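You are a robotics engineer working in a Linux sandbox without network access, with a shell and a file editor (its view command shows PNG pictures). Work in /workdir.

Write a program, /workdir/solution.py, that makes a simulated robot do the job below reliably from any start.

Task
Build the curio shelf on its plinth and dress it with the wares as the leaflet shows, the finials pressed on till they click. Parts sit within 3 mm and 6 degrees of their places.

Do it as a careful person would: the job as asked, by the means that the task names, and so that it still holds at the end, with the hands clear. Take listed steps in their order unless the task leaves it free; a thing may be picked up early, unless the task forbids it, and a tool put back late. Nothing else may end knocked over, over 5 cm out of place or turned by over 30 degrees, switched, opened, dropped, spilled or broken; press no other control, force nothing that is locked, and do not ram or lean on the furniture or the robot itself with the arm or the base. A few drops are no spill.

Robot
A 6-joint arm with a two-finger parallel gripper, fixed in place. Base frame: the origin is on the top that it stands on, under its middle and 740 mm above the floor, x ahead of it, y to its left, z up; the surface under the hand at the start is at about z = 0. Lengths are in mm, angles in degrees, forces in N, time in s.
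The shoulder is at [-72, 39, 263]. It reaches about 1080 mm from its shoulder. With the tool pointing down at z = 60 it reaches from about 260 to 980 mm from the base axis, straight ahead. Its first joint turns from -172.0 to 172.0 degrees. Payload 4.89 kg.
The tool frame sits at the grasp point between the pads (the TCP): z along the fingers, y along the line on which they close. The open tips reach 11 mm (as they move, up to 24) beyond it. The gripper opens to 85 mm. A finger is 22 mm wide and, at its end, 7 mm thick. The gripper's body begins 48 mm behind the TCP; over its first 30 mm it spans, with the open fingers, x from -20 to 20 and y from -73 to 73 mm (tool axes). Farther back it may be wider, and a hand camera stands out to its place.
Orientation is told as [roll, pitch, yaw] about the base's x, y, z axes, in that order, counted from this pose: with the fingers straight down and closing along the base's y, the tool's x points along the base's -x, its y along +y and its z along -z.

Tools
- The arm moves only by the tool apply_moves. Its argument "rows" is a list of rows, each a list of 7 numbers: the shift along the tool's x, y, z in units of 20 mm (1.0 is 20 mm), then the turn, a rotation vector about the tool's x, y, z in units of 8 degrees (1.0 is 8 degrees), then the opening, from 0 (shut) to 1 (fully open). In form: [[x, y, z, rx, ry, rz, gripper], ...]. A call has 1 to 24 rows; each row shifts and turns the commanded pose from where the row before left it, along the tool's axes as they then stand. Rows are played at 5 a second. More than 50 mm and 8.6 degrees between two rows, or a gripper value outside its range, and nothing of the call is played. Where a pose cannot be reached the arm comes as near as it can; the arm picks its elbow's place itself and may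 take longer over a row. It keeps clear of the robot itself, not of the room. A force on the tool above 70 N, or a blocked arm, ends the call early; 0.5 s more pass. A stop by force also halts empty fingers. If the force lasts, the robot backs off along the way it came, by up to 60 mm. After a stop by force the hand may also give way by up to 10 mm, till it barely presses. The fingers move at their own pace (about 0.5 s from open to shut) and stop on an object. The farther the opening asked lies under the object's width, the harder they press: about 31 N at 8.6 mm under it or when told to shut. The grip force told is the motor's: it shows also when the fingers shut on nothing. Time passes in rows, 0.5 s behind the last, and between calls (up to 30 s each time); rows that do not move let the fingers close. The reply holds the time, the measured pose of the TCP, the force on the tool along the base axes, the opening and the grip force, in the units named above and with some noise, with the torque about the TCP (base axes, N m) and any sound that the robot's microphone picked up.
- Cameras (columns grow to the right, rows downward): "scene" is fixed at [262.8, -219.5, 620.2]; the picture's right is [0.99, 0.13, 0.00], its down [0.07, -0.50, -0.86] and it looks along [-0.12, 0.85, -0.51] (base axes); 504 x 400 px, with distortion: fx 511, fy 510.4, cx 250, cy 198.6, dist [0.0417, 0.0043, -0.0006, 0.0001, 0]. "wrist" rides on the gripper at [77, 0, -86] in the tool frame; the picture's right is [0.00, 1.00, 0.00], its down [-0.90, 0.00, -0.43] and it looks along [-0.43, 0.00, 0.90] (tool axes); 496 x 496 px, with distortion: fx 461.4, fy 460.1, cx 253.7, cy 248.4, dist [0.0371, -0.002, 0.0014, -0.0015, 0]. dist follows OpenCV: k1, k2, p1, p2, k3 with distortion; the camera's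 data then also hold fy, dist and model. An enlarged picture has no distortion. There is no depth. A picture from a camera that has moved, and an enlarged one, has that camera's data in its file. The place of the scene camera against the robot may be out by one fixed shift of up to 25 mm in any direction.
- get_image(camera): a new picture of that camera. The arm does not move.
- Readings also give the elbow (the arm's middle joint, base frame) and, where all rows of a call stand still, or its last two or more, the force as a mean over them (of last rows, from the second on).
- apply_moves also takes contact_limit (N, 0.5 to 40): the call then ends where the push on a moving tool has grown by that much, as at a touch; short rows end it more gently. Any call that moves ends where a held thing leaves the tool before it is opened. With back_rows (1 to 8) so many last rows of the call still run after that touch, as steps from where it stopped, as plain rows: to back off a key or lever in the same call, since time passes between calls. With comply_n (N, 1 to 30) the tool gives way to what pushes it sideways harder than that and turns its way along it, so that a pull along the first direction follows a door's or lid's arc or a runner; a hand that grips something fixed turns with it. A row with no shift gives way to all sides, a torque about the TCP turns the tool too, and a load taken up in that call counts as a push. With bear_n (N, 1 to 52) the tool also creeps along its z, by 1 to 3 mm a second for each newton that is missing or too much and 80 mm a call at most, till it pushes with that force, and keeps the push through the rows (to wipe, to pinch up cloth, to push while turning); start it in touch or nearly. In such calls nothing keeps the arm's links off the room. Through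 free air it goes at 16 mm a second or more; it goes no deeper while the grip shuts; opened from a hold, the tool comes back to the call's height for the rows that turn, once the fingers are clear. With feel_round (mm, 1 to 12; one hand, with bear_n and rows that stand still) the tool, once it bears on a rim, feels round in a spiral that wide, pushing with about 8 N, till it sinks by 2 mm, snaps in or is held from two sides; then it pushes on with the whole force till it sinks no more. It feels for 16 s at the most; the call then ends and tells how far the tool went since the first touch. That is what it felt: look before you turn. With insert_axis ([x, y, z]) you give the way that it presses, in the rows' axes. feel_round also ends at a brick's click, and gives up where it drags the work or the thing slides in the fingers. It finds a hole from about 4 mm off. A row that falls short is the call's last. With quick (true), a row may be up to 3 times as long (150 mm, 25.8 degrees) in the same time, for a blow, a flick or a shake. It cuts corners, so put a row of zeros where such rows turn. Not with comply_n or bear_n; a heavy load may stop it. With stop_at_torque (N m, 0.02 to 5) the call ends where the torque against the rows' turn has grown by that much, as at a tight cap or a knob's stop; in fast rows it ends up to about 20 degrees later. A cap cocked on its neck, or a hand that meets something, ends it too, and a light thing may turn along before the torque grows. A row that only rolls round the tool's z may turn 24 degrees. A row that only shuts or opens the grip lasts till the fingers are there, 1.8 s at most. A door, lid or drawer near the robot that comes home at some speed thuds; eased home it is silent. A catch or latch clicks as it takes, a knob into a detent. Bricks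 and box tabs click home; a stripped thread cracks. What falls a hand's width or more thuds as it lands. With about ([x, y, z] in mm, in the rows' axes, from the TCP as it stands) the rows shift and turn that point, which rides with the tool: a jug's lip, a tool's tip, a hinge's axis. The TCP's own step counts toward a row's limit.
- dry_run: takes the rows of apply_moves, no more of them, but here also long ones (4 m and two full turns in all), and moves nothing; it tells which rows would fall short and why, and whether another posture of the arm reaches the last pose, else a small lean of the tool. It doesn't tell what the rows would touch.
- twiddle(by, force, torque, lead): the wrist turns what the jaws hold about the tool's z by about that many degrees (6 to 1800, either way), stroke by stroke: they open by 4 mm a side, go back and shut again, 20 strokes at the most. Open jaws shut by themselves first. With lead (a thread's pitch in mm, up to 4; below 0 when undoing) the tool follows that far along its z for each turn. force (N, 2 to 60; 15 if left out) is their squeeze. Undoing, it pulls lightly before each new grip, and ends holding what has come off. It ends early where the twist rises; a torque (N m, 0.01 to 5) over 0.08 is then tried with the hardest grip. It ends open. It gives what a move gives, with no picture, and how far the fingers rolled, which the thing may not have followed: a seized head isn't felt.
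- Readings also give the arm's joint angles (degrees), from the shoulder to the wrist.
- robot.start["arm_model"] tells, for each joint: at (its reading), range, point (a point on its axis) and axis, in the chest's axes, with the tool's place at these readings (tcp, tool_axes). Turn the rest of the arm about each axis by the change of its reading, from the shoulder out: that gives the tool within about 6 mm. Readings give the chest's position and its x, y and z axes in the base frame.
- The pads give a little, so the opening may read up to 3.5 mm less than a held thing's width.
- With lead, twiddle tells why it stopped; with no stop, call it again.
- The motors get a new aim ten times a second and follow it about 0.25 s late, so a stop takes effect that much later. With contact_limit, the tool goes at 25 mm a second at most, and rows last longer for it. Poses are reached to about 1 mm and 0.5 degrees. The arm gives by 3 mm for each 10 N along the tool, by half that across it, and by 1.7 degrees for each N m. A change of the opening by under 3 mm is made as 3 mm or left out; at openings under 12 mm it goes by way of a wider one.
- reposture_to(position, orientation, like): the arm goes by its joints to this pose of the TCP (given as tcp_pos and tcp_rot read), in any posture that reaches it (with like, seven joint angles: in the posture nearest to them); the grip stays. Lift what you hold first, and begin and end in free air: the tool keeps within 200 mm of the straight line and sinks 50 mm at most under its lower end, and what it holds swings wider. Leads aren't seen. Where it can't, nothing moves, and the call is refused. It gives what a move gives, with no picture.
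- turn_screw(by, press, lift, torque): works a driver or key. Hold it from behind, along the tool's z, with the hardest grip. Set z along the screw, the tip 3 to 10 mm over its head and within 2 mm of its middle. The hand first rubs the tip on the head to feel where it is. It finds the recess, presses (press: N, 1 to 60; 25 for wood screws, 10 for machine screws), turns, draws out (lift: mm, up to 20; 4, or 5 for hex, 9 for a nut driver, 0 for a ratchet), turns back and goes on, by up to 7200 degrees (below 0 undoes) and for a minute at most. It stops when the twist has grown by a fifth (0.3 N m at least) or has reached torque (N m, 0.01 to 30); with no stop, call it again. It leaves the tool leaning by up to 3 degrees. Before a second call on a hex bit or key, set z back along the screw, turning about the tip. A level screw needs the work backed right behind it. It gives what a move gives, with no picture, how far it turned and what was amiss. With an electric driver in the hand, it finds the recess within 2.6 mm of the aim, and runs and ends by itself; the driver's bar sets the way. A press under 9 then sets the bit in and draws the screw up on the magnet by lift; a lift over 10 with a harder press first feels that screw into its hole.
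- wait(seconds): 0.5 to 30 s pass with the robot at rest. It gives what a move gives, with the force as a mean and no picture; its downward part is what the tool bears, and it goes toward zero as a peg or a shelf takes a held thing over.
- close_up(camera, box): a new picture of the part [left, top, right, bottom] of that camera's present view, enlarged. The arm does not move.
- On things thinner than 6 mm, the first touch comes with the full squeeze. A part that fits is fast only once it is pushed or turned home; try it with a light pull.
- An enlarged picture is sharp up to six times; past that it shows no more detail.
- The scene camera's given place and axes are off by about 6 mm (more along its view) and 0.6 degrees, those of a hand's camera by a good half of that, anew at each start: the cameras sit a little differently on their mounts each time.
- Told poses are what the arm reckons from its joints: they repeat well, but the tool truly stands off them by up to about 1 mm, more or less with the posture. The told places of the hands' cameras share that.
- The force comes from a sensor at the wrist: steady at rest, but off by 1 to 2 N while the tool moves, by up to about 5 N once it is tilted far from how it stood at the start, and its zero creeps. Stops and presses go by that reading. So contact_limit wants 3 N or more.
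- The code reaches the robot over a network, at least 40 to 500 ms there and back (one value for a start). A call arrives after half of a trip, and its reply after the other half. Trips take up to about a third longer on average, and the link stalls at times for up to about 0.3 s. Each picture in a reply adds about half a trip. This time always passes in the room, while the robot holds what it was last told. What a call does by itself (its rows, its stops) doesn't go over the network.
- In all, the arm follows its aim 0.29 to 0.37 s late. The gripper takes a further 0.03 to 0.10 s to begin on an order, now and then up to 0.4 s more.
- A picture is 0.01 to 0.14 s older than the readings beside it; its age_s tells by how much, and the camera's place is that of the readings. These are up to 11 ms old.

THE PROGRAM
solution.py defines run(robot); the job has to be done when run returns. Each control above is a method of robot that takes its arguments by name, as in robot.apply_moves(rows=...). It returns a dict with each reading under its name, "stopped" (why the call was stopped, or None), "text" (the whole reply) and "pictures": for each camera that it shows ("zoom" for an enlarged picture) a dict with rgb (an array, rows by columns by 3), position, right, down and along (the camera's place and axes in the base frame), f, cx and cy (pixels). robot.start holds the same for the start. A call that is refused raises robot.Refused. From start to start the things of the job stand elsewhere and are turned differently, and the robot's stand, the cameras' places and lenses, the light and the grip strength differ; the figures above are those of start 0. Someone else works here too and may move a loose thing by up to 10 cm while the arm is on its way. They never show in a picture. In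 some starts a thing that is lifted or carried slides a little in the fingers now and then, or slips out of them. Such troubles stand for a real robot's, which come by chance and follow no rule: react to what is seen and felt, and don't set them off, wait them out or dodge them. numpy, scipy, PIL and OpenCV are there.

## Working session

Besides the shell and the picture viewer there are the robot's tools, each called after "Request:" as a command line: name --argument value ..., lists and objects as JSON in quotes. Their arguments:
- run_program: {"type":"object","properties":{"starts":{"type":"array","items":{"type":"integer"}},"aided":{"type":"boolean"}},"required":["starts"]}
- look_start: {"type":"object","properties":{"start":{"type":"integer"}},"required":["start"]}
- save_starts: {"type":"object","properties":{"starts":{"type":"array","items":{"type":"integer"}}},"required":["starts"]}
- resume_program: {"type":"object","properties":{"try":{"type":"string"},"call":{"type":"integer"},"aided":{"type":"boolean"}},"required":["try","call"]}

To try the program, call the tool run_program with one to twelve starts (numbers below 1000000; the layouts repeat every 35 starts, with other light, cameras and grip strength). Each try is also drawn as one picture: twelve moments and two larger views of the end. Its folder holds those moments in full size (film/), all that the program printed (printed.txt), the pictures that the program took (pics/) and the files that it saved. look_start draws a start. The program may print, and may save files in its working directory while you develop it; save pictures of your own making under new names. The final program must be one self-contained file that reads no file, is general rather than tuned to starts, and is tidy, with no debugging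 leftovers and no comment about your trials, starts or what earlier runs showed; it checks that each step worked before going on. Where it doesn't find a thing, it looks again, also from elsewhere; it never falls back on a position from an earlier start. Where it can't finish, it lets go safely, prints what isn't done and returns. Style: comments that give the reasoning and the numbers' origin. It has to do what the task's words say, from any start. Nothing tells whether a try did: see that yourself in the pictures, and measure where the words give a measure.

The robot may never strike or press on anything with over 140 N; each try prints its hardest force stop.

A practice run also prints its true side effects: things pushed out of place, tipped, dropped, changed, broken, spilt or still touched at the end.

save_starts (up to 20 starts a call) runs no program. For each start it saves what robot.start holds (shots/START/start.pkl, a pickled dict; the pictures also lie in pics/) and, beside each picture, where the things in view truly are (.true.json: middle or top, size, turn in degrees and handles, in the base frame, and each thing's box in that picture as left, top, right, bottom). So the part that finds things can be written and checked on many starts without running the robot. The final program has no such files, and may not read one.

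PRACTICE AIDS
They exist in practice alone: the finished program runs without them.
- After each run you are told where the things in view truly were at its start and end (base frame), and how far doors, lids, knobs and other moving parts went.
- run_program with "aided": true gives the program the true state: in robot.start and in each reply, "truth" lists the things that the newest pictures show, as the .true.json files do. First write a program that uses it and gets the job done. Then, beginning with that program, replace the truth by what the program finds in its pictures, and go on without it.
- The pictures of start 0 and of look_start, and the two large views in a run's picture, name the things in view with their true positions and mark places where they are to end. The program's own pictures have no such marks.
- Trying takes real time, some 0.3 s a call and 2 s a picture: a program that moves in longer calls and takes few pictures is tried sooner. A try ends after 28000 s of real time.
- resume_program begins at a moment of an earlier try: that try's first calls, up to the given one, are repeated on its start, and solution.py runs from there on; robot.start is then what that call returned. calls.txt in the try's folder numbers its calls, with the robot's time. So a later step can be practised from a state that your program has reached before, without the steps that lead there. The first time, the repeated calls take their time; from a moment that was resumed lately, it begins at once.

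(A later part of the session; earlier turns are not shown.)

```bash
cd /workdir/dev; sed -n 278,312p b_vision.py; echo ......; cat c_arm.py
```

```text
def search_edges(views, shape, T, others, reach):
    searches = [EdgeSearch(view, shape, T, others, reach) for view in views]
    return [s for s in searches if len(s.points)]


def colour_fill(views, shape, T, others=()):
    """The share of the shape's body, as far as it is in sight, that has its colour."""
    right = total = 0.0
    points = carry(T, shape.core)
    for view in views:
        pixels = view.project(points)[0]
        seen = view.sample(view.usable, pixels)
        for other, U in others:
            seen *= ~other.hides(carry(inverse(U), points), carry(inverse(U), view.camera[:3, 3]), 0)
        right += view.sample(view.body(shape), pixels) @ seen
        total += seen.sum()
    return (right + 1) / (total + 1)


def fit(views, shape, start, freedom, others=(), reach=4.0):
    """Fits the shape's edges to the views, from a pose that is up to reach mm off.

    freedom tells how far the pose may stray from start along and about its own axes, as six
    standard deviations or as a 6 x 6 matrix that whitens the change. others are (shape, pose)
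    pairs that may hide it.
    """
    whiten = np.diag(1 / np.asarray(freedom, float)) if np.ndim(freedom) == 1 else freedom
    searches = search_edges(views, shape, start, others, 1.2 * reach)
    if not searches:
        return Fit(start, 0.0, 0.0, 0.0)
    T, spacing = coarse_fit(searches, start, whiten, reach)
    for spreads in ([2 * spacing, 1.3 * spacing], [0.5, 0.3, 0.2]):
        searches = search_edges(views, shape, T, others, 1.5 * spreads[0] + 0.5)
......
# ------------------------------------------------------------------------------------------------
# The arm: reach, clearance, routes and moves
# ------------------------------------------------------------------------------------------------

# Link sizes as robot.start["arm_model"] gives them.
WAIST = np.array([60.0, 0, 263])        # on the first joint's axis, at the shoulder's height
UPPER_ARM, FOREARM, WRIST_LINK, SIDE_STEP, HAND = 425, 392, 100, 134, 242
FULL_STRETCH = 811                      # shoulder to the forearm's end with the elbow bent by 14
POST = np.array([-82, -142, 598])       # the top of a post on the robot's stand
STAND = Shape("dark", [block((-180, 180), (-200, 200), (0, 125))])     # with the 20 mm it keeps off
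FULL_GAP = 85
NO_LOAD = np.zeros((0, 3))


def hand_pose(position, yaw, lean=0.0):
    """Fingers down, the camera facing along yaw. A lean below 0 tips the fingers that way too."""
    return pose(position) @ turn(Z, yaw) @ turn(Y, lean) @ pose(axes=np.diag([-1.0, 1, -1]))


def raised(T, height):
    return shift(0, 0, height) @ T


def arm_axes(waist, pitch):
    """Unit vectors: outward, to the arm's left, and along the short wrist link."""
    out = np.array([np.cos(waist), np.sin(waist), 0])
    return out, np.array([-out[1], out[0], 0]), out * np.cos(pitch) - Z * np.sin(pitch)


def posture(T):
    """Waist angle, wrist's reach, TCP height, and the wrist's pitch, swing and roll (radians).

    Blending these gives moves that swing round the robot and never wind the last joint past its end.
    """
    x, z = T[:3, 0], T[:3, 2]
    wrist = T[:3, 3] - HAND * z - WAIST
    waist = np.arctan2(wrist[1], wrist[0]) - np.arcsin(min(1, SIDE_STEP / np.hypot(*wrist[:2])))
    out, left, _ = arm_axes(waist, 0)
    link = unit(cross(z, left))
    return np.array([waist, wrist @ out, T[2, 3], np.arctan2(-link[2], link @ out),
                     np.arccos(z @ left), np.arctan2(cross(x, link) @ z, -link @ x)])


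def from_posture(u):
    """The pose for a posture, drawn in as far as the arm's length demands."""
    waist, reach, height, pitch, swing, roll = u
    out, left, link = arm_axes(waist, pitch)
    z = left * np.cos(swing) + cross(left, link) * np.sin(swing)
    x = -link * np.cos(roll) - cross(z, link) * np.sin(roll)
    rise = height - HAND * z[2] - WRIST_LINK * link[2] - WAIST[2]
    reach = min(reach, np.sqrt(max(FULL_STRETCH ** 2 - rise ** 2, 0)) + WRIST_LINK * link @ out)
    position = WAIST + reach * out + SIDE_STEP * left + HAND * z
    return pose((*position[:2], height), np.column_stack([x, cross(z, x), z]))


def arm_at(T):
    """Rows of centre and radius that cover the arm up to the gripper, and the pose's slack.

    The slack tells how far, in mm or degrees, T lies within the nearest of the arm's limits.
    """
    waist, reach, _, pitch, swing, roll = posture(T)
    out, left, link = arm_axes(waist, pitch)
    wrist = T[:3, 3] - HAND * T[:3, 2]
    end = wrist - WRIST_LINK * link - SIDE_STEP * left
    stretch = np.linalg.norm(end - WAIST)
    slack = min(stretch - 165, FULL_STRETCH + 1 - stretch, (end - WAIST) @ out - 60,
                168 - abs(np.degrees(roll)), 72 - abs(np.degrees(swing) - 90))
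    if slack < -3:
        return None, slack
    lift = np.arctan2(end[2] - WAIST[2], (end - WAIST) @ out) + np.arccos(
        (stretch ** 2 + UPPER_ARM ** 2 - FOREARM ** 2) / (2 * stretch * UPPER_ARM))
    elbow = WAIST + UPPER_ARM * (out * np.cos(lift) + Z * np.sin(lift))
    upper_arm = np.linspace(WAIST, elbow, 8) + 138 * left
    forearm = np.linspace(elbow, end, 12) + 7 * left
    # The arm refuses to bring its forearm nearer to the post, or its hand nearer to the post or
    # to its own links, than dry runs tell here.
    post = np.linspace(POST * (1, 1, 0), POST, 16)
    hand = carry(T, [(0, 0, 0), (0, 0, -HAND), (0, 0, -120), (80, 0, -100)])
    slack = min(slack, cdist(forearm, post).min() - 102, cdist(hand, post).min() - 105,
                cdist(hand, upper_arm).min() - 150, cdist(hand, forearm).min() - 85)
    corner = end + SIDE_STEP * left
    links = [(upper_arm[3:], 65), (forearm, 52),
             (np.linspace(end - 20 * left, corner, 5), 50),
             (np.linspace(corner - 25 * link, wrist, 4), 50),
             (np.linspace(wrist - 25 * T[:3, 2], wrist + 110 * T[:3, 2], 5), 47)]
    return np.vstack([np.column_stack([centres, np.full(len(centres), radius)])
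                      for centres, radius in links]), slack


@functools.cache
def hand_skin(gap):
    """Points all over the gripper, in the tool frame; closest together on the fingertips."""
    rest = [block((-20, 20), (-38, 38), (-48, -80)), turned((38, -76), (38, -140)),
            block((60, 102), (-17, 17), (-77, -128)),       # the camera,
            block((30, 70), (-17, 17), (-100, -135)),       # its bracket
            block((-57, -35), (-17, 17), (-82, -135))]      # and the gripper's plug
    solids = finger_solids(gap) + rest
    return np.vstack([surface_points(s, 4 if s[:, 2].max() > 0 else 9) for s in solids])


def box_distances(points, shape, T):
    """Points in the frame of a shape at pose T, and how far at least they are from it."""
    local = T[:3, :3].T @ (points.T - T[:3, 3:])
    return local.T, np.maximum(shape.low[:, None] - local, local - shape.high[:, None]).max(0)


def clearance(points, things, least=40.0):
    """The least distance of points (or spheres, with a radius added) to (shape, pose) pairs."""
    radii = points[:, 3] if points.shape[1] > 3 else np.zeros(len(points))
    for shape, T in things:
        local, distances = box_distances(points[:, :3], shape, T)
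        near = distances < radii + least
        if near.any():
            least = min(least, (-shape.depth(local[near]) - radii[near]).min())
    return least


def hand_clearance(poses, gap, things, load=NO_LOAD):
    """The least room, up to 25 mm, for arm, hand and a load's points; -inf if out of reach."""
    spheres, slacks = zip(*map(arm_at, poses))
    if min(slacks) < -2.5:
        return -np.inf
    # The room runs out steadily past a limit, so that an arm that has strayed there finds back.
    # The arm's outline is known less well than the hand's, so it keeps 8 mm more.
    least = clearance(np.vstack(spheres) + (0, 0, 0, 8), things, 25 + 10 * min(0, *slacks))
    skin, poses = np.vstack([hand_skin(round(gap)), load]), np.array(poses)
    # Only what comes near a ball round the skin needs the test point by point.
    for piece in (skin[skin[:, 2] > -45], skin[skin[:, 2] <= -45]):
        middle = (piece.min(0) + piece.max(0)) / 2
        radius, middles = cdist([middle], piece).max(), (poses @ (*middle, 1))[:, :3]
        for thing in things:
            near = poses[box_distances(middles, *thing)[1] < radius + least]
            if len(near):
                least = clearance(np.vstack([carry(T, piece) for T in near]), [thing], least)
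    return least


def line(A, B, step, turn_step=7.0):
    """Poses from A (left out) straight to B, at most step mm and turn_step degrees apart."""
    change = difference(A, B)
    count = int(max(np.linalg.norm(change[:3]) / step, np.linalg.norm(change[3:]) / turn_step)) + 1
    return [nudged(A, change * (i + 1) / count) for i in range(count)]


def sweep(A, B, step):
    """Like line, but blending the postures."""
    a, b = posture(A), posture(B)
    count = 1
    while True:
        poses = [from_posture(u) for u in np.linspace(a, b, count + 1)]
        changes = np.array([difference(P, Q) for P, Q in zip(poses, poses[1:])])
        excess = max(np.linalg.norm(changes[:, :3], axis=1).max() / step,
                     np.linalg.norm(changes[:, 3:], axis=1).max() / 8.2)
        if excess <= 1:
            return poses[1:]
        count = int(count * excess) + 1


def ways_up(T):
    """Ways to rise from T, for each mm of height: plumb, along the fingers, outward and inward."""
    out = unit((T[:3, 3] - WAIST) * (1, 1, 0))
    return Z, -T[:3, 2] / max(-T[2, 2], 0.5), Z + 0.6 * out, Z - 0.6 * out


def routes(start, goal, room, room_aloft):
    """Yields the upper corners of clear ways up from start, across and down to goal, plainest first.

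    room tells the least room along a list of poses. Each way is as low as leaves 18 mm across.
    """
    ends = start, goal

    @functools.cache
    def top(end, *rise):
        return from_posture(posture(shift(*rise) @ ends[end]))

    @functools.cache
    def leads_up(end, *rise):
        return room(line(ends[end], top(end, *rise), 12)) > min(room([ends[end]]), 7) - 1

    @functools.cache
    def leads_across(a, b):
        return room_aloft(sweep(top(*a), top(*b), 14)) > 18

    for choice in sorted(itertools.product(range(4), repeat=2), key=sum):
        for height in min(start[2, 3], goal[2, 3]) + np.arange(0, 450, 25):
            a, b = ((end, *max(0, height - T[2, 3]) * ways_up(T)[choice[end]])
                    for end, T in enumerate(ends))
            if leads_across(a, a) and leads_across(b, b):
                if not (leads_up(*a) and leads_up(*b)):
                    break
                if leads_across(a, b):
                    yield top(*a), top(*b)
                    break


class Arm:
    """Moves the hand and takes pictures. aim is the commanded pose, tool the measured one."""

    def __init__(self, robot):
        self.robot, self.optics = robot, Optics()
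        self.opening, self.offset, self.clicks = FULL_GAP, np.zeros(3), 0
        self.note(robot.start)
        # The TCP readings and the hand camera's told place differ by a small fixed shift.
        self.offset = self.look().tool[:3, 3] - self.tool[:3, 3]
        self.note(robot.start)
        self.aim = self.tool

    def note(self, reply):
        roll, pitch, yaw = reply["tcp_rot"]
        self.tool = (pose(reply["tcp_pos"] + self.offset) @ turn(Z, yaw) @ turn(Y, pitch)
                     @ turn(X, roll) @ hand_pose((0, 0, 0), 0))
        self.gap, self.text = reply["finger_gap"], reply["text"]
        self.force = np.array(reply.get("mean force", reply["ft_force"]))
        self.moment = np.array(reply["moment"])
        self.clicks += "snap" in str(reply.get("heard"))

    def rows(self, poses):
        changes = [difference(A, B) for A, B in zip([self.aim] + poses, poses)]
        return [[*map(float, c / (20, 20, 20, 8, 8, 8)), float(self.opening / FULL_GAP)]
                for c in changes]

    def reaches(self, poses):
        """Whether the arm can go straight from one of these poses to the next, by a dry run."""
        try:
            return "fall short" not in self.robot.dry_run(rows=self.rows(poses))["text"]
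        except self.robot.Refused:      # too long to be tried at once; the move itself will tell
            return True

    def play(self, poses, **options):
        """Goes through the poses, a row each. Returns why it stopped short, or None."""
        for first in range(0, len(poses), 24):
            chunk = poses[first:first + 24]
            try:
                reply = self.robot.apply_moves(rows=self.rows(chunk), **options)
            except self.robot.Refused as refusal:
                return str(refusal)
            self.note(reply)
            stop = reply["stopped"] or ("out of reach" if "out of reach" in self.text else None)
            self.aim = self.tool if stop else chunk[-1]
            if stop:
                return stop
        # Rows are relative, so small errors in the aim would add up. In free air the hand rests
        # within 0.7 mm of the true aim: move the reckoning halfway there.
        if np.linalg.norm(self.force) < 3:
            self.aim = nudged(self.aim, 0.5 * difference(self.aim, self.tool))
        return None

    def set_fingers(self, opening):
        self.opening = float(np.clip(opening, 0, FULL_GAP))
        return self.play([self.aim] * 3)

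    def look(self, shape=None, T=None):
        """A hand camera picture; enlarged round a shape at pose T, if that is small in it."""
        reply = None
        if shape is not None:
            local = carry(inverse(self.tool @ MOUNT) @ T, shape.corners)
            pixels = local[:, :2] / np.maximum(local[:, 2:], 20) * FOCAL + PICTURE / 2
            low, high = np.clip([pixels.min(0), pixels.max(0)], 0, PICTURE)
            # Keep 15 mm of the surroundings in the picture; past 4 times there is no more to gain.
            half = max((high - low).max() / 2 + 15 * FOCAL / max(local[:, 2].mean(), 20), PICTURE / 8)
            if half < 0.42 * PICTURE:
                x, y = np.clip((low + high) / 2, half, PICTURE - half)
                box = [int(v) for v in (x - half, y - half, x + half, y + half)]
                reply = self.robot.close_up(camera="wrist", box=box)["pictures"]["zoom"]
        if reply is None:
            reply = self.robot.get_image(camera="wrist")["pictures"]["wrist"]
        return View(reply, self.gap, self.optics)


def look_pose(point, yaw, distance, lean=0.0):
    """The hand's pose that has point in the middle of the picture, at that distance."""
    T = hand_pose((0, 0, 0), yaw, lean)
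    return pose(point - carry(T @ MOUNT, distance * Z)) @ T
```

```bash
cd /workdir/dev; cat d_world.py
```

```text
# ------------------------------------------------------------------------------------------------
# The kit, and finding it on the table
# ------------------------------------------------------------------------------------------------

class Trouble(Exception):
    """A step can't go on as planned, but may be tried again."""


class DeadEnd(Exception):
    """The job can't be finished."""


class Part:
    """A part of the kit: where it is (None while unknown), and its place in the plinth's frame."""

    def __init__(self, name, shape, x=0, z=0):
        self.name, self.shape, self.place = name, shape, shift(x, 0, z)
        self.pose = self.last_seen = None
        self.stand = None       # an upright's place in the rack
        self.done, self.searches = False, 0

    def lose(self):
        self.last_seen, self.pose = carry(self.pose, self.shape.middle), None
        self.done, self.searches = False, 0


def leaflet_steps():
    """The parts in the leaflet's order; x runs to the right as one faces the name plate."""
    return [Part("left medium upright", MEDIUM, -120, 22),
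            Part("middle medium upright", MEDIUM, 0, 22),
            Part("tallest upright", TALLEST, 120, 22),
            Part("red cup", RED_CUP, -60, 22 - RECESS_DEPTH),
            Part("vase", VASE, 62, 22 - RECESS_DEPTH),
            Part("long board", LONG_BOARD, -48, 82),
            Part("tall upright", TALL, -92, 92),
            Part("white cup", WHITE_CUP, -44, 92 - RECESS_DEPTH),
            Part("lower short upright", SHORT, 24, 92),
            Part("short board", SHORT_BOARD, 73, 132),
            Part("upper short upright", SHORT, 52, 142),
            Part("blue cup", BLUE_CUP, 88, 142 - RECESS_DEPTH),
            Part("top board", TOP_BOARD, -20, 182),
            Part("left finial", FINIAL, -20 - PIN_X, 192),
            Part("right finial", FINIAL, -20 + PIN_X, 192),
            Part("teapot", TEAPOT, -20, 192 - RECESS_DEPTH),
            Part("lid", LID, -20, 192 - RECESS_DEPTH + LID_SEAT)]


GOOD_MERIT = 0.38
SHEET = Shape("dark", [block((-1300, 1300), (-1300, 1300), (-100, 0))])
SAG = 12        # about as far as a part may slide down between the pads at once


def merit(found):
    """One number for a fit. True ones reach 0.6 to 0.95; look-alikes mostly stay under 0.45."""
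    return found.support * min(1, found.fill / 0.75) * min(1, found.seen / 40)


def distinct(shape, fits):
    """The fits, without those that lie in the same place as an earlier one."""
    middles = [carry(f.pose, shape.middle) for f in fits]
    return [f for i, f in enumerate(fits) if all(np.linalg.norm(middles[i] - m) > 12 for m in middles[:i])]


def both_ways(shape, T):
    """T, and T turned end for end: a rough outline says little about which way round a thing lies."""
    middle = pose(carry(T, shape.middle))
    return [T] if is_spun(shape, T) else [T, middle @ turn(Z, 180) @ inverse(middle) @ T]


def rival_poses(shape, T):
    """Poses that a distant picture can't tell from T."""
    if shape is TEAPOT:
        return [T @ turn(Z, yaw) for yaw in range(0, 360, 24)]
    return both_ways(shape, T)


class Clutter:
    """Whatever else stands about, as a map of cells that are taken up to one height."""

    CELL, CORNER, CELLS = 5, np.array([-1300, -1300]), 520

    def __init__(self, taken, height):
        self.away = distance_transform_edt(~taken) * self.CELL if taken.any() else taken + 1e3
        self.low, self.high = np.r_[self.CORNER, 0], np.r_[-self.CORNER, height]

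    def depth(self, points):
        cells = ((points[:, :2] - self.CORNER) / self.CELL).round().astype(int)
        column, row = np.clip(cells, 0, self.CELLS - 1).T
        return -np.maximum(self.away[row, column], points[:, 2] - self.high[2])

    @classmethod
    def level(cls, views, images, z):
        return sum(view.level(image, z, cls.CORNER, cls.CELL, cls.CELLS)
                   for view, image in zip(views, images))

    @classmethod
    def table_outline(cls, views):
        """The corners of the rectangle round the table top."""
        table = cls.level(views, [v.mask("table") for v in views], 0) > 0.6
        table = cv2.morphologyEx(table.astype(np.uint8), cv2.MORPH_OPEN, np.ones((7, 7)))
        outline = max(cv2.findContours(table, cv2.RETR_EXTERNAL, cv2.CHAIN_APPROX_SIMPLE)[0],
                      key=cv2.contourArea)
        return cv2.boxPoints(cv2.minAreaRect(outline)) * cls.CELL + cls.CORNER

    @classmethod
    def mapped(cls, views, known, outline):
        """Maps of unknown things. A cell is free from the height at which table shows through it."""
        unknown = [v.usable * v.apart_from(known) for v in views]
        table = [v.mask("table") * u for v, u in zip(views, unknown)]
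        on_table = cv2.fillConvexPoly(np.zeros((cls.CELLS,) * 2, np.uint8),
                                      ((outline - cls.CORNER) / cls.CELL).astype(np.int32), 1)
        taken = (cls.level(views, unknown, 0) > 0.9) & (cv2.erode(on_table, np.ones((7, 7))) > 0)
        maps = []
        for z, height in ((0, 35), (30, 70), (65, 110)):
            taken &= cls.level(views, table, z) < 0.4
            taken = cv2.morphologyEx(taken.astype(np.uint8), cv2.MORPH_OPEN, np.ones((3, 3))) > 0
            maps.append((cls(taken, height), np.eye(4)))
        return maps


def walls(outline):
    """What the arm keeps out of, round the table.

    The robot stands at a free corner, and walls run along the edges far from it. Furniture may
    stand beyond the other two; next to the robot, whose own links need the room, there is none.
    """
    wall = Shape("white", [block((10, 300), (-1500, 1500), (0, 1500))])
    furniture = Shape("dark", [block((150, 600), (450 * way, 1500 * way), (0, 1500)) for way in (1, -1)])
    for a, b in zip(outline, np.roll(outline, -1, axis=0)):
        out = unit((a + b) / 2 - outline.mean(0))
        yield wall if a @ out > 550 else furniture, turn(Z, heading(out)) @ shift(a @ out, 0, 0)


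class Bench:
    """What is known of the table, and the moves and looks that keep it up to date."""

    def __init__(self, arm):
        self.arm, self.parts = arm, leaflet_steps()
        self.plinth = Part("plinth", PLINTH)
        self.rack = Part("rack", RACK)
        self.leaflet = Part("leaflet", LEAFLET)
        self.fixed, self.outline = [(STAND, np.eye(4))], None
        self.clutter = [(Clutter(np.zeros((Clutter.CELLS,) * 2, bool), 0), np.eye(4))]
        self.held = self.grip = None        # the part in the hand, and its pose in the tool frame
        self.shaken = False                 # whether a fall may have upset other things
        # The scene camera is aimed at the work.
        scene = arm.robot.start["pictures"]["scene"]
        eye, along = np.array(scene["position"]), np.array(scene["along"])
        self.bearing = heading(eye - along * eye[2] / along[2] - WAIST)

    def point(self, radius, z=0, turned=0):
        """A point so far from the robot towards the work, or at a bearing turned from that."""
        return carry(shift(*WAIST[:2], z) @ turn(Z, self.bearing + turned), radius * X)

    def things(self, *without):
        if self.held:
            self.held.pose = self.arm.tool @ self.grip
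        everything = [self.plinth, self.rack, self.leaflet] + self.parts
        return [(p.shape, p.pose) for p in everything if p.pose is not None and p not in without]

    def obstacles(self, *without):
        return self.things(self.held, *without) + self.fixed + self.clutter

    def loose(self):
        """The parts that lie on the table."""
        return [p for p in self.parts if p.pose is not None and p is not self.held
                and carry(p.pose, p.shape.corners)[:, 2].min() < 4]

    # ---- Getting about

    def hand(self):
        """The gap between the fingers, and points all over what they hold."""
        if self.held:
            return self.arm.gap, carry(self.grip, self.held.shape.skin)
        return self.arm.opening, NO_LOAD

    def room(self, poses):
        """The least room for the hand as it is now, with its load, at these poses."""
        gap, load = self.hand()
        return hand_clearance(poses, gap, self.obstacles(), load)

    def sight(self, part, T, tool):
        """The share of the part at pose T that other things leave in sight of the hand's camera."""
        points, eye = carry(T, part.shape.core[:40]), (tool @ MOUNT)[:3, 3]
        hidden = [shape.hides(carry(inverse(U), points), carry(inverse(U), eye), 0)
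                  for shape, U in self.things(part)]
        return 1 - np.any(hidden, axis=0).mean()

    def clear_routes(self, start, goal, gap, load, obstacles):
        # Any loose part may have been moved since it was seen, so cross above the tallest of them.
        tallest = max((p.shape.high[2] for p in self.loose() if p.shape not in UPRIGHTS), default=10)
        aloft = obstacles + [(SHEET, shift(0, 0, tallest - 8))]

        def room_aloft(poses):
            """A load may sag in the fingers on the way."""
            sagged = [raised(T, -SAG) for T in poses[::2]] if len(load) else []
            return hand_clearance(poses + sagged, gap, aloft, load)
        return routes(start, goal, lambda poses: hand_clearance(poses, gap, obstacles, load), room_aloft)

    def has_way(self, T, gap, load, obstacles):
        """Whether a clear way leads from pose T to the free air high over the work."""
        above = hand_pose(self.point(550, 430), self.bearing)
        return any(self.clear_routes(T, above, gap, load, obstacles))

    def way_to(self, goal, then=()):
        """A clear path to goal, from where the arm can go on to the poses then; or None."""
        start, step = self.arm.aim, 30 if self.held else 45
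        for A, B in self.clear_routes(start, goal, *self.hand(), self.obstacles()):
            across = sweep(A, B, step)
            if self.arm.reaches([A, *across[::-(len(across) // 8 + 1)][::-1], goal, *then]):
                # The arm lags by a third of a second: a still row stops it cutting a corner.
                legs = line(start, A, step), across, line(B, goal, step)
                return [T for leg in legs for T in leg + leg[-1:]]
            dbg('dry run fails')
        return None

    def follow(self, path, **options):
        """Plays a path and returns why it stopped short, or None. A lost load is a Trouble."""
        gap = self.arm.gap
        stop = self.arm.play(path, **options)
        if stop: dbg('stop',stop[:90],self.arm.tool[:3,3],self.arm.force,self.arm.gap)
        if self.held and (self.arm.gap < gap - 4 or stop and "left" in stop):
            part = self.held
            self.arm.set_fingers(0)
            dbg('DROP',self.held.name,stop,self.arm.gap,(self.arm.tool@self.grip)[:3,3])
            if self.arm.gap > 3:        # a tapered part can slide a long way and still be held
                raise Trouble(f"the {part.name} slid in the fingers")
            self.held, self.shaken, part.pose = None, True, self.arm.tool @ self.grip
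            part.lose()
            raise Trouble(f"the {part.name} slipped out of the fingers")
        return stop

    def move(self, goal, step, **options):
        """Goes straight to goal, in rows of step mm, and settles there."""
        return self.follow(line(self.arm.aim, goal, step) + [goal], **options)

    def travel(self, goal, then=()):
        path = self.way_to(goal, then)
        if path is None:
            raise Trouble("there is no clear way for the arm")
        if self.follow(path):
            raise Trouble("the arm was stopped on its way")

    def face(self, point, distance, yaws=(0, 35, -35, 70, -70, 110, -110, 150, -150), leans=(0, -15, 15, -30, 30)):
        """Aims the camera at point, from the first of these directions (0 is outward) that is free."""
        outward = heading(point - WAIST)
        for further, lean, yaw in itertools.product((0, 80), leans, yaws):
            T = look_pose(point, outward + yaw, distance + further, lean)
            if arm_at(T)[1] > 6 and self.room([T]) > 20:
                path = self.way_to(T)
                if path and not self.follow(path):
                    return True
        return False

    # ---- Finding things

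    def sweep_views(self, offsets, rings):
        """Pictures from high up, at these bearings from the work's, on (radius, lean) rings."""
        views = []
        for radius, lean in rings:
            # Right of -92 degrees the stand's post is in the forearm's way.
            bearings = np.unique(np.maximum(self.bearing + np.array(offsets), -92))
            if heading(self.arm.aim[:3, 3] - WAIST) > bearings.mean():
                bearings = bearings[::-1]
            for bearing in bearings:
                T = hand_pose(self.point(radius, 430, bearing - self.bearing), bearing, lean)
                path = self.way_to(T) if self.room([T]) > 20 else None
                if path and not self.follow(path):
                    views.append(self.arm.look())
        return views

    def first_sweep(self):
        return self.sweep_views((-50, -25, 0, 25, 50), ((500, 0), (430, 22)))

    def second_sweep(self):
        return self.sweep_views((-62, -37, -12, 12, 37, 62), ((680, 8), (480, 12)))

    def search(self, views, shape, rest, count=4):
        """Fits of a shape that rests on the table as in the pose rest, the best first."""
        if not views:
            return []
        others = self.things()
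        yaws = [0] if is_spun(shape, rest) else np.arange(0, 360, np.clip(500 / shape.radius, 3, 30))
        # The leaflet hides all behind it, so only its foot marks its place clearly.
        probe = LEAFLET_FOOT if shape is LEAFLET else shape
        likely = (T for T in candidates(views, probe, rest, self.point(600), 750, yaws, others)
                  if inside(self.outline, T[:3, 3]) > 0.2 * probe.radius - 5)
        fits = [fit(views, shape, U, on_level(U, 0.3, 0.1), others, 5 + shape.radius / 20)
                for T in itertools.islice(likely, count) for U in both_ways(probe, T)]
        return distinct(shape, sorted(fits, key=merit, reverse=True))

    def inspect(self, part, T):
        """Takes a close picture of what seems to be the part at pose T, and fits it there."""
        if not self.face(carry(T, part.shape.middle), 220 + 0.5 * part.shape.radius):
            return Fit(T, 0.0, 0.0, 0.0)
        view = self.arm.look(part.shape, T)
        return max((fit([view], part.shape, U, on_level(U), self.things(part), 6)
                    for U in rival_poses(part.shape, T)), key=merit)

    def find(self, part, views):
        """Looks for a part as the kit is laid out. A close picture has to agree."""
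        for found in self.search(views, part.shape, usual_rest(part.shape))[:3]:
            if merit(found) > 0.35:
                close = self.inspect(part, found.pose)
                dbg('find',part.name,found.pose[:2,3].round(),merit(found),'close',close.pose[:3,3],heading(close.pose[:3,0]),*close[1:])
                if merit(close) > GOOD_MERIT:
                    part.pose = close.pose
                    return

    def look_from_sides(self, point, distance, *enlarged):
        """Pictures of a point from four sides, or as many of them as the arm can get to."""
        yaws = np.array([-135, -45, 45, 135]) * (1 if posture(self.arm.aim)[5] > 0 else -1)
        return [self.arm.look(*enlarged) for yaw in yaws
                if self.face(point, distance, (yaw, yaw + 25, yaw - 25))]

    def can_rest(self, shape, T):
        """Whether a part can be at pose T: not inside anything, and steady on the table or borne by something."""
        skin, core, things = carry(T, shape.skin), carry(T, shape.core), self.things()
        within = sum((s.depth(carry(inverse(U), core)) > 0).mean() for s, U in things)
        # Things of the same size and colour may stand about; they were there before.
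        if within > 0.15 or (self.clutter[0][0].depth(core) >= 0).mean() > 0.6:
            return False
        return clearance(skin, things + self.clutter) < 4 or abs(skin[:, 2].min()) < 4 and is_steady(shape, T)

    def search_anyhow(self, views, shape, centre, radius, hints):
        """Fits of a shape in whatever pose near centre, the best first; hints are poses to be tried too."""
        if len(views) < 2:
            return []
        others, freedom, fits = self.things(), (5, 5, 5, 10, 10, 10), []
        for T in hints + tumbled(views, shape, centre, radius, others, self.clutter[0][0]):
            found = fit(views, shape, T, freedom, others, 4)
            if 0.4 < merit(found) < 0.85:       # it may have settled on some of the edges only
                found = max(found, fit(views, shape, found.pose, freedom, others, 8), key=merit)
            dbg('  anyhow',carry(found.pose,shape.middle),found.pose[2,:3],*found[1:],self.can_rest(shape,found.pose))
            if self.can_rest(shape, found.pose):
                fits.append(found)
        # A pose that is mostly hidden may fit well by chance.
        return distinct(shape, sorted(fits, key=lambda f: (0.4 - merit(f)) * np.sqrt(f.seen)))

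    def find_near(self, part, spot):
        """Looks for a part that may lie anyhow round a spot: from all sides, from afar and then close up."""
        shape, fits = part.shape, []
        # What falls near its place, or near the rack, may well have dropped in.
        hints = [raised(T, height) for T in (self.plinth.pose @ part.place, part.stand) for height in (0, 8)
                 if T is not None and np.hypot(*(T[:3, 3] - spot)[:2]) < 60]
        views = self.look_from_sides(spot * (1, 1, 0.4), 420)
        dbg('near',part.name,spot,len(views))
        for guess in self.search_anyhow(views, shape, spot, 170, hints)[:3]:
            middle = carry(guess.pose, shape.middle)
            if merit(guess) > 0.35 and all(merit(f) < 0.8 for f in fits):
                close = self.look_from_sides(middle, 230 + shape.radius, shape, guess.pose)
                dbg('close',part.name,middle,len(close))
                standing = pose(middle - shape.middle, flat(guess.pose)[:3, :3])
                fits += self.search_anyhow(close, shape, middle, 20, [
                    *both_ways(shape, guess.pose), *[standing] * shape.round, *hints])[:1]
        found = max(fits, key=merit, default=None)
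        if found is None or merit(found) < 0.58:
            return False
        part.pose = right_way_up(shape, levelled(shape, found.pose))
        dbg('FOUND',part.name,carry(part.pose,shape.middle),part.pose[2,:3],merit(found))
        if self.shaken:
            self.shaken = False
            self.check([p for p in self.parts if p.pose is not None and p is not part
                        and np.hypot(*(p.pose[:3, 3] - spot)[:2]) < 250], views)
        return True

    def check(self, parts, views):
        """Counts those of the parts as lost that the views show not to be where they were."""
        for p in (p for p in parts if not (p.done and p.shape is FINIAL)):      # those are fast
            found = fit(views, p.shape, p.pose, (2, 2, 2, 2, 2, 2), self.things(p), 3)
            moved = np.linalg.norm(carry(found.pose, p.shape.middle) - carry(p.pose, p.shape.middle))
            dbg('  check',p.name,moved,*found[1:])
            # From this far, woodwork that hasn't moved scores 0.7 and more, and wares 0.6.
            if found.seen > 100 and (merit(found) < (0.55 if p.shape.colour == "wood" else 0.4) or moved > 5.5):
                dbg('UPSET',p.name)
                p.lose()

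    def find_again(self, part):
        """Looks for a lost part round where it was last seen, then all over the table."""
        part.searches += 1
        if part.last_seen is not None and self.find_near(part, part.last_seen):
            return
        shape, views = part.shape, self.first_sweep() + self.second_sweep()
        fits = [found for tilt in (0, tilts(shape)[0]) for found in self.search(views, shape, resting(shape, Y, tilt), 8)
                if merit(found) > 0.3 and self.can_rest(shape, found.pose)]
        for found in distinct(shape, sorted(fits, key=merit, reverse=True))[:3]:
            if self.find_near(part, carry(found.pose, shape.middle)):
                return

    def find_kit(self, views):
        """Finds what hasn't been found yet, the large things first: they then mask the pictures."""
        for thing, shape in ((self.plinth, PLINTH), (self.leaflet, LEAFLET), (self.rack, FULL_RACK)):
            if thing.pose is None:
                fits = self.search(views, shape, np.eye(4), 6)
                dbg('find',shape.colour,[round(float(merit(f)),2) for f in fits[:3]])
                if not fits or merit(fits[0]) < 0.42:
                    return False
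                thing.pose = fits[0].pose
        if not self.arm.optics.calibrated:
            self.fill_rack()
            self.study_plinth()
            for thing, shape in ((self.leaflet, LEAFLET), (self.rack, FULL_RACK)):
                T = flat(thing.pose)
                thing.pose = fit(views, shape, T, on_level(T, 0.1, 0.03), (), 8).pose
            self.fill_rack()
        for part in sorted(self.parts, key=lambda p: -p.shape.radius):
            if part.pose is None:
                self.find(part, views)
        return all(p.pose is not None for p in self.parts)

    def fill_rack(self):
        uprights = [p for p in self.parts if p.shape in UPRIGHTS]
        for shape, T in zip(RACK_ORDER, RACK_PLACES):
            part = next(p for p in uprights if p.shape is shape)
            part.pose = part.stand = self.rack.pose @ T
            uprights.remove(part)

    def survey(self):
        """The first look round: the table and its walls, the kit, and what else stands there."""
        arm = self.arm
        # An arm that starts beyond the post has to swing clear of it before it draws in.
        start = posture(arm.aim)
        if start[0] < np.radians(-105):
            arm.play(sweep(arm.aim, from_posture(np.r_[np.radians(-100), start[1:]]), 45))
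        views = self.first_sweep() or [arm.look()]
        arm.optics.learn_table(views, self.point(450))
        self.outline = Clutter.table_outline(views)
        self.fixed += walls(self.outline)
        dbg('table',self.outline.round().tolist(),[T[:2,3].round().tolist() for s,T in self.fixed[1:]])
        if not self.find_kit(views):
            views += self.second_sweep()
            self.find_kit(views)
        if not arm.optics.calibrated:
            raise DeadEnd("the plinth, the rack or the leaflet is not to be seen")
        for part in self.parts:
            if part.pose is None:
                self.find_again(part)
        self.clutter = Clutter.mapped(views, self.things(), self.outline)

    def study_plinth(self):
        """Looks at the plinth from all sides, to calibrate the camera and find the name plate."""
        T = self.plinth.pose
        along = heading(T[:3, 0]) - heading(T[:3, 3] - WAIST)
        yaws = sorted((along + k * 90 + 180) % 360 - 180 for k in range(4))
        views = [self.arm.look() for yaw, distance in zip(yaws, (300, 230, 300, 230))
                 if self.face(carry(T, 22 * Z), distance, (yaw, yaw + 20, yaw - 20))]
        T = calibrate(self.arm.optics, views, PLINTH, T, self.things(self.plinth))

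        def plate(U):
            """How much less red the pictures are where the plate would be: it is brass."""
            points = carry(U, NAME_PLATE)
            shown = [1 - v.sample(v.mask("wood"), v.project(points)[0]).mean() for v in views
                     if carry(inverse(U), v.camera[:3, 3])[1] < -90]
            return np.mean(shown) if shown else 0.5
        dbg('mount',difference(np.eye(4),self.arm.optics.mount_error),'plate',plate(T),plate(T@turn(Z,180)),len(views),'offset',self.arm.offset)
        T = max(T, T @ turn(Z, 180), key=plate)
        self.plinth.pose = fit(views, PLINTH, T, on_level(T), self.things(self.plinth), 2).pose

    def free_spots(self, part):
        """Bare places in easy reach where the part could be put down: roomy ones near it first."""
        scored, obstacles = [], self.obstacles(part)
        for turned, radius in itertools.product(range(-60, 61, 4), range(380, 760, 30)):
            spot = self.point(radius, 0, max(turned, -80 - self.bearing))
            edge = inside(self.outline, spot)
            # Past 120 mm round the part even a leaning hand has no use for more room.
            reach = 80 + part.shape.radius
            room = min(edge, reach + clearance(np.array([[*spot[:2], 5, reach]]), obstacles))
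            if room > min(part.shape.radius, 30) + 20 and edge > part.shape.radius + 40:
                scored.append((0.05 * np.linalg.norm(spot - part.pose[:3, 3]) - room, spot))
        spots = []
        for _, spot in sorted(scored, key=lambda pair: pair[0]):
            if all(np.linalg.norm(spot - other) > 80 for other in spots):
                spots.append(spot)
        return spots[:5]
```

```bash
cd /workdir/dev; wc e_job.py; sed -n 1,400p e_job.py
```

```text
  707  4418 36012 e_job.py
# ------------------------------------------------------------------------------------------------
# Ways to hold the parts
# ------------------------------------------------------------------------------------------------

# hold: the hand's pose in the part's frame; width: of the part between the pads; gap: of the open
# fingers; cost: what is given away next to a plain grip from above, counted in degrees of lean.
Grip = namedtuple("Grip", "cost width gap hold")

FINGER_ROOM = 16        # the fingers open this much wider than the part, half of it in tight spots
LEANS = (0, 12, -12, 24, -24, 36, -36, 45, -45, 52, -52)


def pinches(shape, T):
    """Where a part at pose T can be pinched: where it is widest, above its middle of weight.

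    Each is a cost, a point and the line between the pads (in the part's frame), the part's width
    there, and how far up the pads the point should lie.
    """
    if shape in BOARDS:
        end = shape.high[0] - 13
        return [(0.7 * abs(x), (x, 0, 5), Y, 58, 8) for x in (0, 20, -20, 40, -40, end, -end)]
    if shape in UPRIGHTS:
        top = shape.high[2] - 22
        # One that has fallen may also be taken farther down, or by its faces.
        return [(0, (0, 0, top), Y, 58, 19)] + ([] if T[2, 2] > 0.995 else (
            [(15, (0, 0, z), Y, 58, 19) for z in (top + 10, shape.middle[2], 13)]
            + [(15, (0, y, top + 3), X, 10, 8) for y in (-19, 0, 19)]))
    if shape is TEAPOT:
        return [(0.3 * abs(a), (0, 0, 24), carry(turn(Z, a), Y), 63, 17) for a in (0, 18, -18, 35, -35)]
    standing, fallen = (((25.8, 48, 19), (19, 46.5, 19)) if shape in CUPS else
                        ((47.5, 47, 18),) * 2 if shape is VASE else
                        ((21, 10, 6), (7.5, 34, 8)) if shape is LID else ((12, 15, 8), (17, 15, 8)))
    height, width, inset = standing if is_upright(T) else fallen
    if is_spun(shape, T):
        return [(0, height * Z, across, width, inset) for across in ring(1, 0, 18)[:9]]
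    level = unit(cross(T[2, :3], Z))
    found = [(0, height * Z, level, width, inset)]
    if shape is FINIAL:     # also end to end, or askew: the pads then turn it their way
        found += [(cost, shape.middle, carry(turn(T[2, :3], a), level), width, 6)
                  for cost, a, width in ((20, 90, 23), (40, 28, 15), (40, -28, 15))]
    return found


def squared(shape, T, tool):
    """The pose of a part at T once the pads have shut on it."""
    if shape is not FINIAL or is_upright(T):
        return T
    middle, askew = pose(carry(T, shape.middle)), heading(T[:3, 2]) - heading(tool[:3, 1])
    return middle @ turn(Z, 45 - (askew + 45) % 90) @ inverse(middle) @ T


def grips(shape, T):
    """The grips from above on a part at pose T."""
    # The fingertips keep 1.5 mm above the table, or above the lid's dome.
    floor = max(0, carry(T, shape.corners)[:, 2].min()) + (13.5 if shape is LID and is_upright(T) else 1.5)
    # A flat part that leans has no table right under it, so shallower grips are needed to lay it down.
    depths = (1,) if shape.round or np.abs(T[2, :3]).max() > 0.995 else (1, 0.4, 0.1)
    # A ware that has fallen may lie close to something; it can be taken off the pads' middle too.
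    asides = (0, 7, -7) if shape.round and abs(T[2, 2] - usual_rest(shape)[2, 2]) > 0.02 else (0,)
    for (cost, point, across, width, inset), depth, off in itertools.product(pinches(shape, T), depths, asides):
        point, across, inset = carry(T, point), T[:3, :3] @ across, depth * inset
        for side, lean in itertools.product((1, -1), LEANS if abs(across[2]) < 0.72 else ()):
            x = unit(cross(side * across, -Z))
            steepest = pose(point, np.column_stack([x, side * across, cross(x, side * across)]))
            # Where that is too low, the point is taken nearer to the pad's lowest corner.
            sin, cos = np.sin(np.radians(lean)), np.cos(np.radians(lean))
            share = min(1, (point[2] - floor) / (inset * cos + 11 * abs(sin)))
            aside = np.clip(11 * (1 - share) * np.sign(lean) + off, -11, 11)
            tool = steepest @ turn(Y, lean) @ shift(aside, 0, share * inset - finger_reach(width))
            for extra, gap in ((0, width + FINGER_ROOM), (15, width + FINGER_ROOM // 2)):
                if clearance(hand_skin(round(gap)), [(shape, inverse(tool) @ T)], 1) > 0.5:
                    yield Grip(cost + extra + 20 * (1 - depth) + 3 * abs(off), width, round(gap), inverse(T) @ tool)


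def touches(shape, T):
    """Poses in which the shut fingertips rest on a flat part at pose T, the plainest first."""
    body = carry(T, shape.solids[0])
    up = max(np.vstack([T[:3, :3].T, -T[:3, :3].T]), key=lambda normal: normal[2])
    face = body[np.argsort(body @ up)[4:]]
    points = {tuple((0.4 * (a + b) + 0.2 * face.mean(0)).round(1)) for a in face for b in face}
    tools = [hand_pose(point, yaw, lean) @ shift(11 * np.sign(lean), 0, -finger_reach(0))
             for point in points for yaw in range(0, 360, 30) for lean in LEANS[:9]]
    return sorted(tools, key=lambda U: awkwardness(U) + 0.2 * np.linalg.norm(U[:3, 3] - face.mean(0)))


def lean_of(tool):
    return np.degrees(np.arccos(min(-tool[2, 2], 1)))


def awkwardness(tool):
    """Least roll at the wrist keeps the camera on the robot's side, and the moves short."""
    return lean_of(tool) / 2 + 3 * abs(posture(tool)[5])


def drawn_back(tool, shape, T):
    """The pose from which to go for a grip: the fingertips 25 mm clear of the part, 55 at least."""
    top = -carry(inverse(tool) @ T, shape.corners)[:, 2].min()
    return tool @ shift(0, 0, -np.clip(top + 45, 55, 85))


def entry_depth(shape):
    """How far above its seat a part first meets what guides it in."""
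    return (9 if shape in BOARDS + UPRIGHTS else PIN_HEIGHT if shape is FINIAL
            else 8.5 if shape is LID else RECESS_DEPTH)


# ------------------------------------------------------------------------------------------------
# The job
# ------------------------------------------------------------------------------------------------

ATTEMPTS = 10           # for each part, the moves that only turn it or put it aside included


class Job(Bench):
    """Plans, takes and places the parts, one after another."""

    def __init__(self, arm):
        super().__init__(arm)
        self.taken = None   # the grip last taken
        self.tried = []     # the hand's poses in the grips taken so far on the present part

    # ---- Planning

    def grip_room(self, part, grip, T):
        """The least room for the hand at a grip on the part at pose T, and on its ways in and out."""
        tool = T @ grip.hold
        if min(carry(tool, hand_skin(round(gap)))[:, 2].min() for gap in (grip.gap, grip.width)) < 0.5:
            return -np.inf
        poses = [tool, *line(tool, drawn_back(tool, part.shape, T), 25), raised(tool, 30)]
        slack = min(arm_at(U)[1] for U in poses)
        if slack < 3:
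            return -np.inf
        obstacles = self.obstacles(part)
        # Nor may the fingers catch a neighbour as they shut.
        return min(slack - 1, hand_clearance(poses, grip.gap, obstacles),
                   clearance(carry(tool, hand_skin(round(grip.width))), obstacles, 9) + 1)

    def grip_has_ways(self, part, grip, T):
        """Whether the hand can come and go at a grip on the part at pose T, with and without it."""
        tool, obstacles = T @ grip.hold, self.obstacles(part)
        load = carry(inverse(grip.hold), part.shape.skin)
        return (self.has_way(raised(tool, 30), grip.width, load, obstacles) and self.has_way(
            drawn_back(tool, part.shape, T), grip.gap, NO_LOAD, obstacles + [(part.shape, T)]))

    def best_move(self, part, start, goals, steepest=55, accept=lambda goal: True):
        """The best grip that takes the part from start to one of the goals, and that goal; or None.

        A start of None stands for the grip in which the part is held now.
        """
        choice = ([self.taken._replace(cost=0, hold=inverse(self.grip))] if start is None
                  else list(grips(part.shape, start)))
        places = [*goals, start]

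        @functools.cache
        def drawback(g, p):
            """What a tight or hidden place adds to the cost."""
            room = self.grip_room(part, choice[g], places[p])
            return np.inf if room < 2 else 2 * max(0, 9 - room) + 40 * (
                1 - self.sight(part, places[p], places[p] @ choice[g].hold))

        @functools.cache
        def has_ways(g, p):
            return self.grip_has_ways(part, choice[g], places[p])

        options = []
        for g, grip in enumerate(choice):
            cost = grip.cost
            if start is not None:
                tool = start @ grip.hold
                tries = sum(np.linalg.norm(difference(T, tool)) < 22 for T in self.tried)
                cost += awkwardness(tool) + 40 * tries if tries < 3 else np.inf
            options += [(cost + awkwardness(goal @ grip.hold), g, p) for p, goal in enumerate(goals)
                        if lean_of(goal @ grip.hold) < steepest]
        best, least_cost = None, np.inf
        for cost, g, p in sorted(options):
            ends = [p] if start is None else [-1, p]
            for end in ends:
                cost += drawback(g, end) if cost < least_cost else 0
            if cost < least_cost and all(has_ways(g, end) for end in ends) and accept(goals[p]):
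                best, least_cost = (choice[g], goals[p]), cost
        return best

    def move_home(self, part, start):
        # A finial is pressed on along the fingers, so it has to be stood up first.
        steepest = 30 if part.shape is FINIAL else 55
        return self.best_move(part, start, like_poses(part.shape, self.seat(part)), steepest)

    def parking(self, part, rest):
        """Lists of poses in which the part could be put down so, the better lists first."""
        if part.shape in UPRIGHTS and is_upright(rest):     # a tenon is too thin to stand on
            return [like_poses(part.shape, part.stand)]
        obstacles = self.obstacles(part)
        return [[T for T in (shift(*spot) @ turn(Z, yaw) @ rest for yaw in range(0, 360, 30))
                 if clearance(carry(T, part.shape.skin), obstacles) > 10] for spot in self.free_spots(part)]

    def move_aside(self, part, start, turns=1):
        """A move to a free spot from where the part can go home, or be stood up first; or None."""
        (axis, tilt), (lying, rolling) = tilt_of(part.shape, start), tilts(part.shape)
        ways = [np.eye(4)] if turns or tilt > 5 else []
        if rolling and tilt > rolling + 20:
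            ways += [resting(part.shape, axis, rolling)]
            ways += [resting(part.shape, -axis, rolling)] * int(tilt > 170)
        if turns and tilt > (5 if part.shape in UPRIGHTS else lying - 20):
            ways += [resting(part.shape, axis, lying)]
        known = {}

        def leads_on(goal):
            if rolling and abs(tilt_of(part.shape, goal)[1] - rolling) < 1:
                return True
            key = tuple(goal[:3, 3 if is_spun(part.shape, goal) else slice(None)].round(1).flat)
            if key not in known:
                with self.imagining(self.ahead_of(part)):
                    known[key] = self.move_home(part, goal) or self.move_aside(part, goal, 0)
            return known[key]
        for goals in (goals for rest in ways for goals in self.parking(part, rest)):
            move = self.best_move(part, start, goals, accept=leads_on)
            if move:
                return move
        return None

    @contextlib.contextmanager
    def imagining(self, placed=(), gone=()):
        """Plans as if some parts were in their places already, and others out of the way."""
        before = [(p, p.pose, p.done) for p in (*placed, *gone)]
        for p in placed:
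            p.pose, p.done = self.plinth.pose @ p.place, True
        for p in gone:
            p.pose = None
        yield
        for p, T, done in before:
            p.pose, p.done = T, done

    def ahead_of(self, part):
        return [p for p in self.parts[:self.parts.index(part)] if not p.done]

    def best_room(self, part, T):
        """The most room that any grip has on the part at pose T; 5 mm are as good as more."""
        most = 0
        for grip in grips(part.shape, T):
            room = min(5, self.grip_room(part, grip, T))
            if room > max(most, 2) and self.grip_has_ways(part, grip, T):
                most = room
                if most == 5:
                    break
        return most

    def best_slide(self, part):
        """How to slide a flat part to where it can be taken: a pose of the hand and a shift; or None."""
        shape, obstacles = part.shape, self.obstacles(part)
        if shape not in BOARDS + UPRIGHTS or part not in self.loose():
            return None

        def has_room(poses):
            return (min(arm_at(T)[1] for T in poses) > 4
                    and hand_clearance(poses, 0, obstacles) > 5)
        tools = [T for T in touches(shape, part.pose) if has_room([T, raised(T, 30)])
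                 and clearance(carry(T, hand_skin(0)), [(shape, part.pose)]) > -1]
        skin = carry(part.pose, shape.skin)
        least = min(clearance(skin, obstacles), 6) - 1
        for length, way in itertools.product((40, 70, 100, 140, 190), ring(1, 0, 18) if tools else ()):
            by = length * way
            goal = shift(*by) @ part.pose
            if (inside(self.outline, goal[:3, 3]) > 40
                    and all(clearance(skin + s, obstacles) > least for s in np.linspace(0, by, 20))
                    and self.best_room(part, goal) == 5):
                for T in tools:
                    ends = [raised(U, 30) for U in (T, shift(*by) @ T)]
                    if (has_room(line(T, shift(*by) @ T, 15) + ends)
                            and all(self.has_way(U, 0, NO_LOAD, obstacles) for U in ends)):
                        return T, by
        return None

    def blockers(self, part):
        """The one or two loose neighbours without which the part could be taken or slid."""
        skin = carry(part.pose, part.shape.skin)
        near = sorted((p for p in self.loose() if p is not part),
                      key=lambda p: cdist(skin, carry(p.pose, p.shape.skin)).min())[:3]
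        for gone in itertools.chain(*(itertools.combinations(near, count) for count in (1, 2))):
            with self.imagining(gone=gone):
                freed = self.best_room(part, part.pose) or self.best_slide(part)
            if freed:
                return gone
        return ()

    def next_step(self, part):
        """What is to be done for the part now, as a function to call; or None."""
        if self.ahead_of(part):
            # The outstretched arm lies low, so the shelf may come to stand between it and a far part.
            with self.imagining(self.ahead_of(part)):
                later = self.best_room(part, part.pose)
            if later == 5 or later and later > self.best_room(part, part.pose) - 1:
                return None
        elif move := self.move_home(part, part.pose):
            return functools.partial(self.bring, part, *move, self.put_home)
        if move := self.move_aside(part, part.pose):
            return functools.partial(self.bring, part, *move, self.put_aside)
        room = self.best_room(part, part.pose)
        if room < 5 and (slide := self.best_slide(part)):
            return functools.partial(self.slide, part, *slide)
        for other in () if room else self.blockers(part):
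            if move := self.move_aside(other, other.pose):
                return functools.partial(self.bring, other, *move, self.put_aside)
        return None

    # ---- Keeping track

    def refit(self, part, view, least=GOOD_MERIT):
        """Updates the pose of a part at rest from a picture; False if it isn't where it should be."""
        T, shape = part.pose, part.shape
        found = track(view, shape, T, lambda slide: on_level(
            T, 0.7, 0.3, 1.5 * slide, np.degrees(1.5 * slide / shape.radius)), self.things(part))
        dbg(' refit',part.name,difference(T,found.pose),*found[1:])
        if merit(found) > GOOD_MERIT:
            part.pose = nearest_like(shape, found.pose, T)
        return merit(found) > least or found.seen < 40

    def confirm(self, part, least):
        """Takes a new look at the part that the hand is going for: someone may have moved it."""
        if not self.refit(part, self.arm.look(part.shape, part.pose), least):
            part.lose()
            raise Trouble(f"the {part.name} isn't where it was")

    def see_held(self, view):
        """Updates how the held part sits in the fingers: it may have sagged, or swung between the pads."""
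        part, pads = self.held, view.tool @ shift(0, 0, 8)
        T, farthest = view.tool @ self.grip, 50 if self.arm.gap < self.taken.width - 6 else 15
        rivals = [raised(pads @ turn(Y, swing) @ inverse(pads) @ T, -sag)
                  for sag in range(0, farthest, 7) for swing in (0, -12, 12) if sag or swing]
        found = track(view, part.shape, T, lambda slide: in_fingers(part.shape, self.grip, 0.8 * slide),
                      self.things(part), rivals)
        dbg(' held',difference(T,found.pose),*found[1:])
        if found.seen < 15:
            return
        if found.support < 0.35:
            raise Trouble(f"the {part.name} doesn't show in the fingers as it should")
        self.grip = inverse(view.tool) @ found.pose

    def see_shelf(self, view):
        """Updates the pose of the plinth, and of all that stands on it, from its woodwork."""
        built = [self.plinth] + [p for p in self.parts if p.done]
        wood = [p for p in built if p.shape in (PLINTH, *BOARDS, *UPRIGHTS)]
        T = self.plinth.pose
        found = track(view, joined([(p.shape, p.place) for p in wood]), T,
                      lambda slide: on_level(T, 0.5, 0.05, slide, 0.4 * slide), self.things(*wood))
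        dbg(' shelf',difference(T,found.pose),*found[1:])
        if found.seen < 150:        # a board in the hand can hide nearly all of it
            return
        if merit(found) < 0.35:
            raise Trouble("the shelf isn't where it was")
        for p in built:
            p.pose = found.pose @ inverse(T) @ p.pose

    def seat(self, part, view=None):
        """The pose at which the part belongs, on what bears it as the picture shows that."""
        if view:
            self.see_shelf(view)
        bearers = [p for p in self.parts if p.done and p.place[2, 3] < part.place[2, 3]
                   and p.shape in (*BOARDS, TEAPOT)]
        if part.shape in BOARDS or not bearers:
            return self.plinth.pose @ part.place
        bearer = bearers[-1]
        if view:
            found = fit([view], bearer.shape, bearer.pose, (1, 1, 0.4, 0.1, 0.1, 0.5),
                        self.things(bearer), 2)
            dbg(' bearer',difference(bearer.pose,found.pose),*found[1:])
            bearer.pose = found.pose if merit(found) > GOOD_MERIT else bearer.pose
        T = bearer.pose @ inverse(bearer.place) @ part.place
        return flat(T, T[2, 3])

    def look_round(self, part):
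        """Makes sure that the part, and all that could have been put beside it, lie where they did."""
        if not self.face(carry(part.pose, part.shape.middle), 400):
            return
        view = self.arm.look()
        for p in [p for p in self.loose() if apart(p.pose, part.pose) < 250]:
            if not self.refit(p, view):
                close = self.inspect(p, p.pose)
                if merit(close) > GOOD_MERIT:
                    p.pose = close.pose
                else:
                    p.lose()

    # ---- Taking

    def take(self, part, grip):
        arm, shape = self.arm, part.shape
        tool = part.pose @ grip.hold
        self.tried.append(tool)
        arm.opening = grip.gap
        self.travel(drawn_back(tool, shape, part.pose), [tool, raised(tool, 30)])
        self.confirm(part, GOOD_MERIT)
        tool = part.pose @ grip.hold
        back = drawn_back(tool, shape, part.pose)
        self.follow(line(arm.aim, back, 10) + line(back, tool @ shift(0, 0, -45), 15))
        if self.move(tool, 4, contact_limit=5):
            raise Trouble(f"the fingers met something on their way to the {part.name}")
        self.confirm(part, 0.1)     # the hand now shades the part, so a poor fit means little
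        dbg(' at grip',difference(part.pose@grip.hold,arm.tool))
        if apart(part.pose @ grip.hold, arm.tool) > 1.5:
            self.move(part.pose @ grip.hold, 2, contact_limit=5)
```

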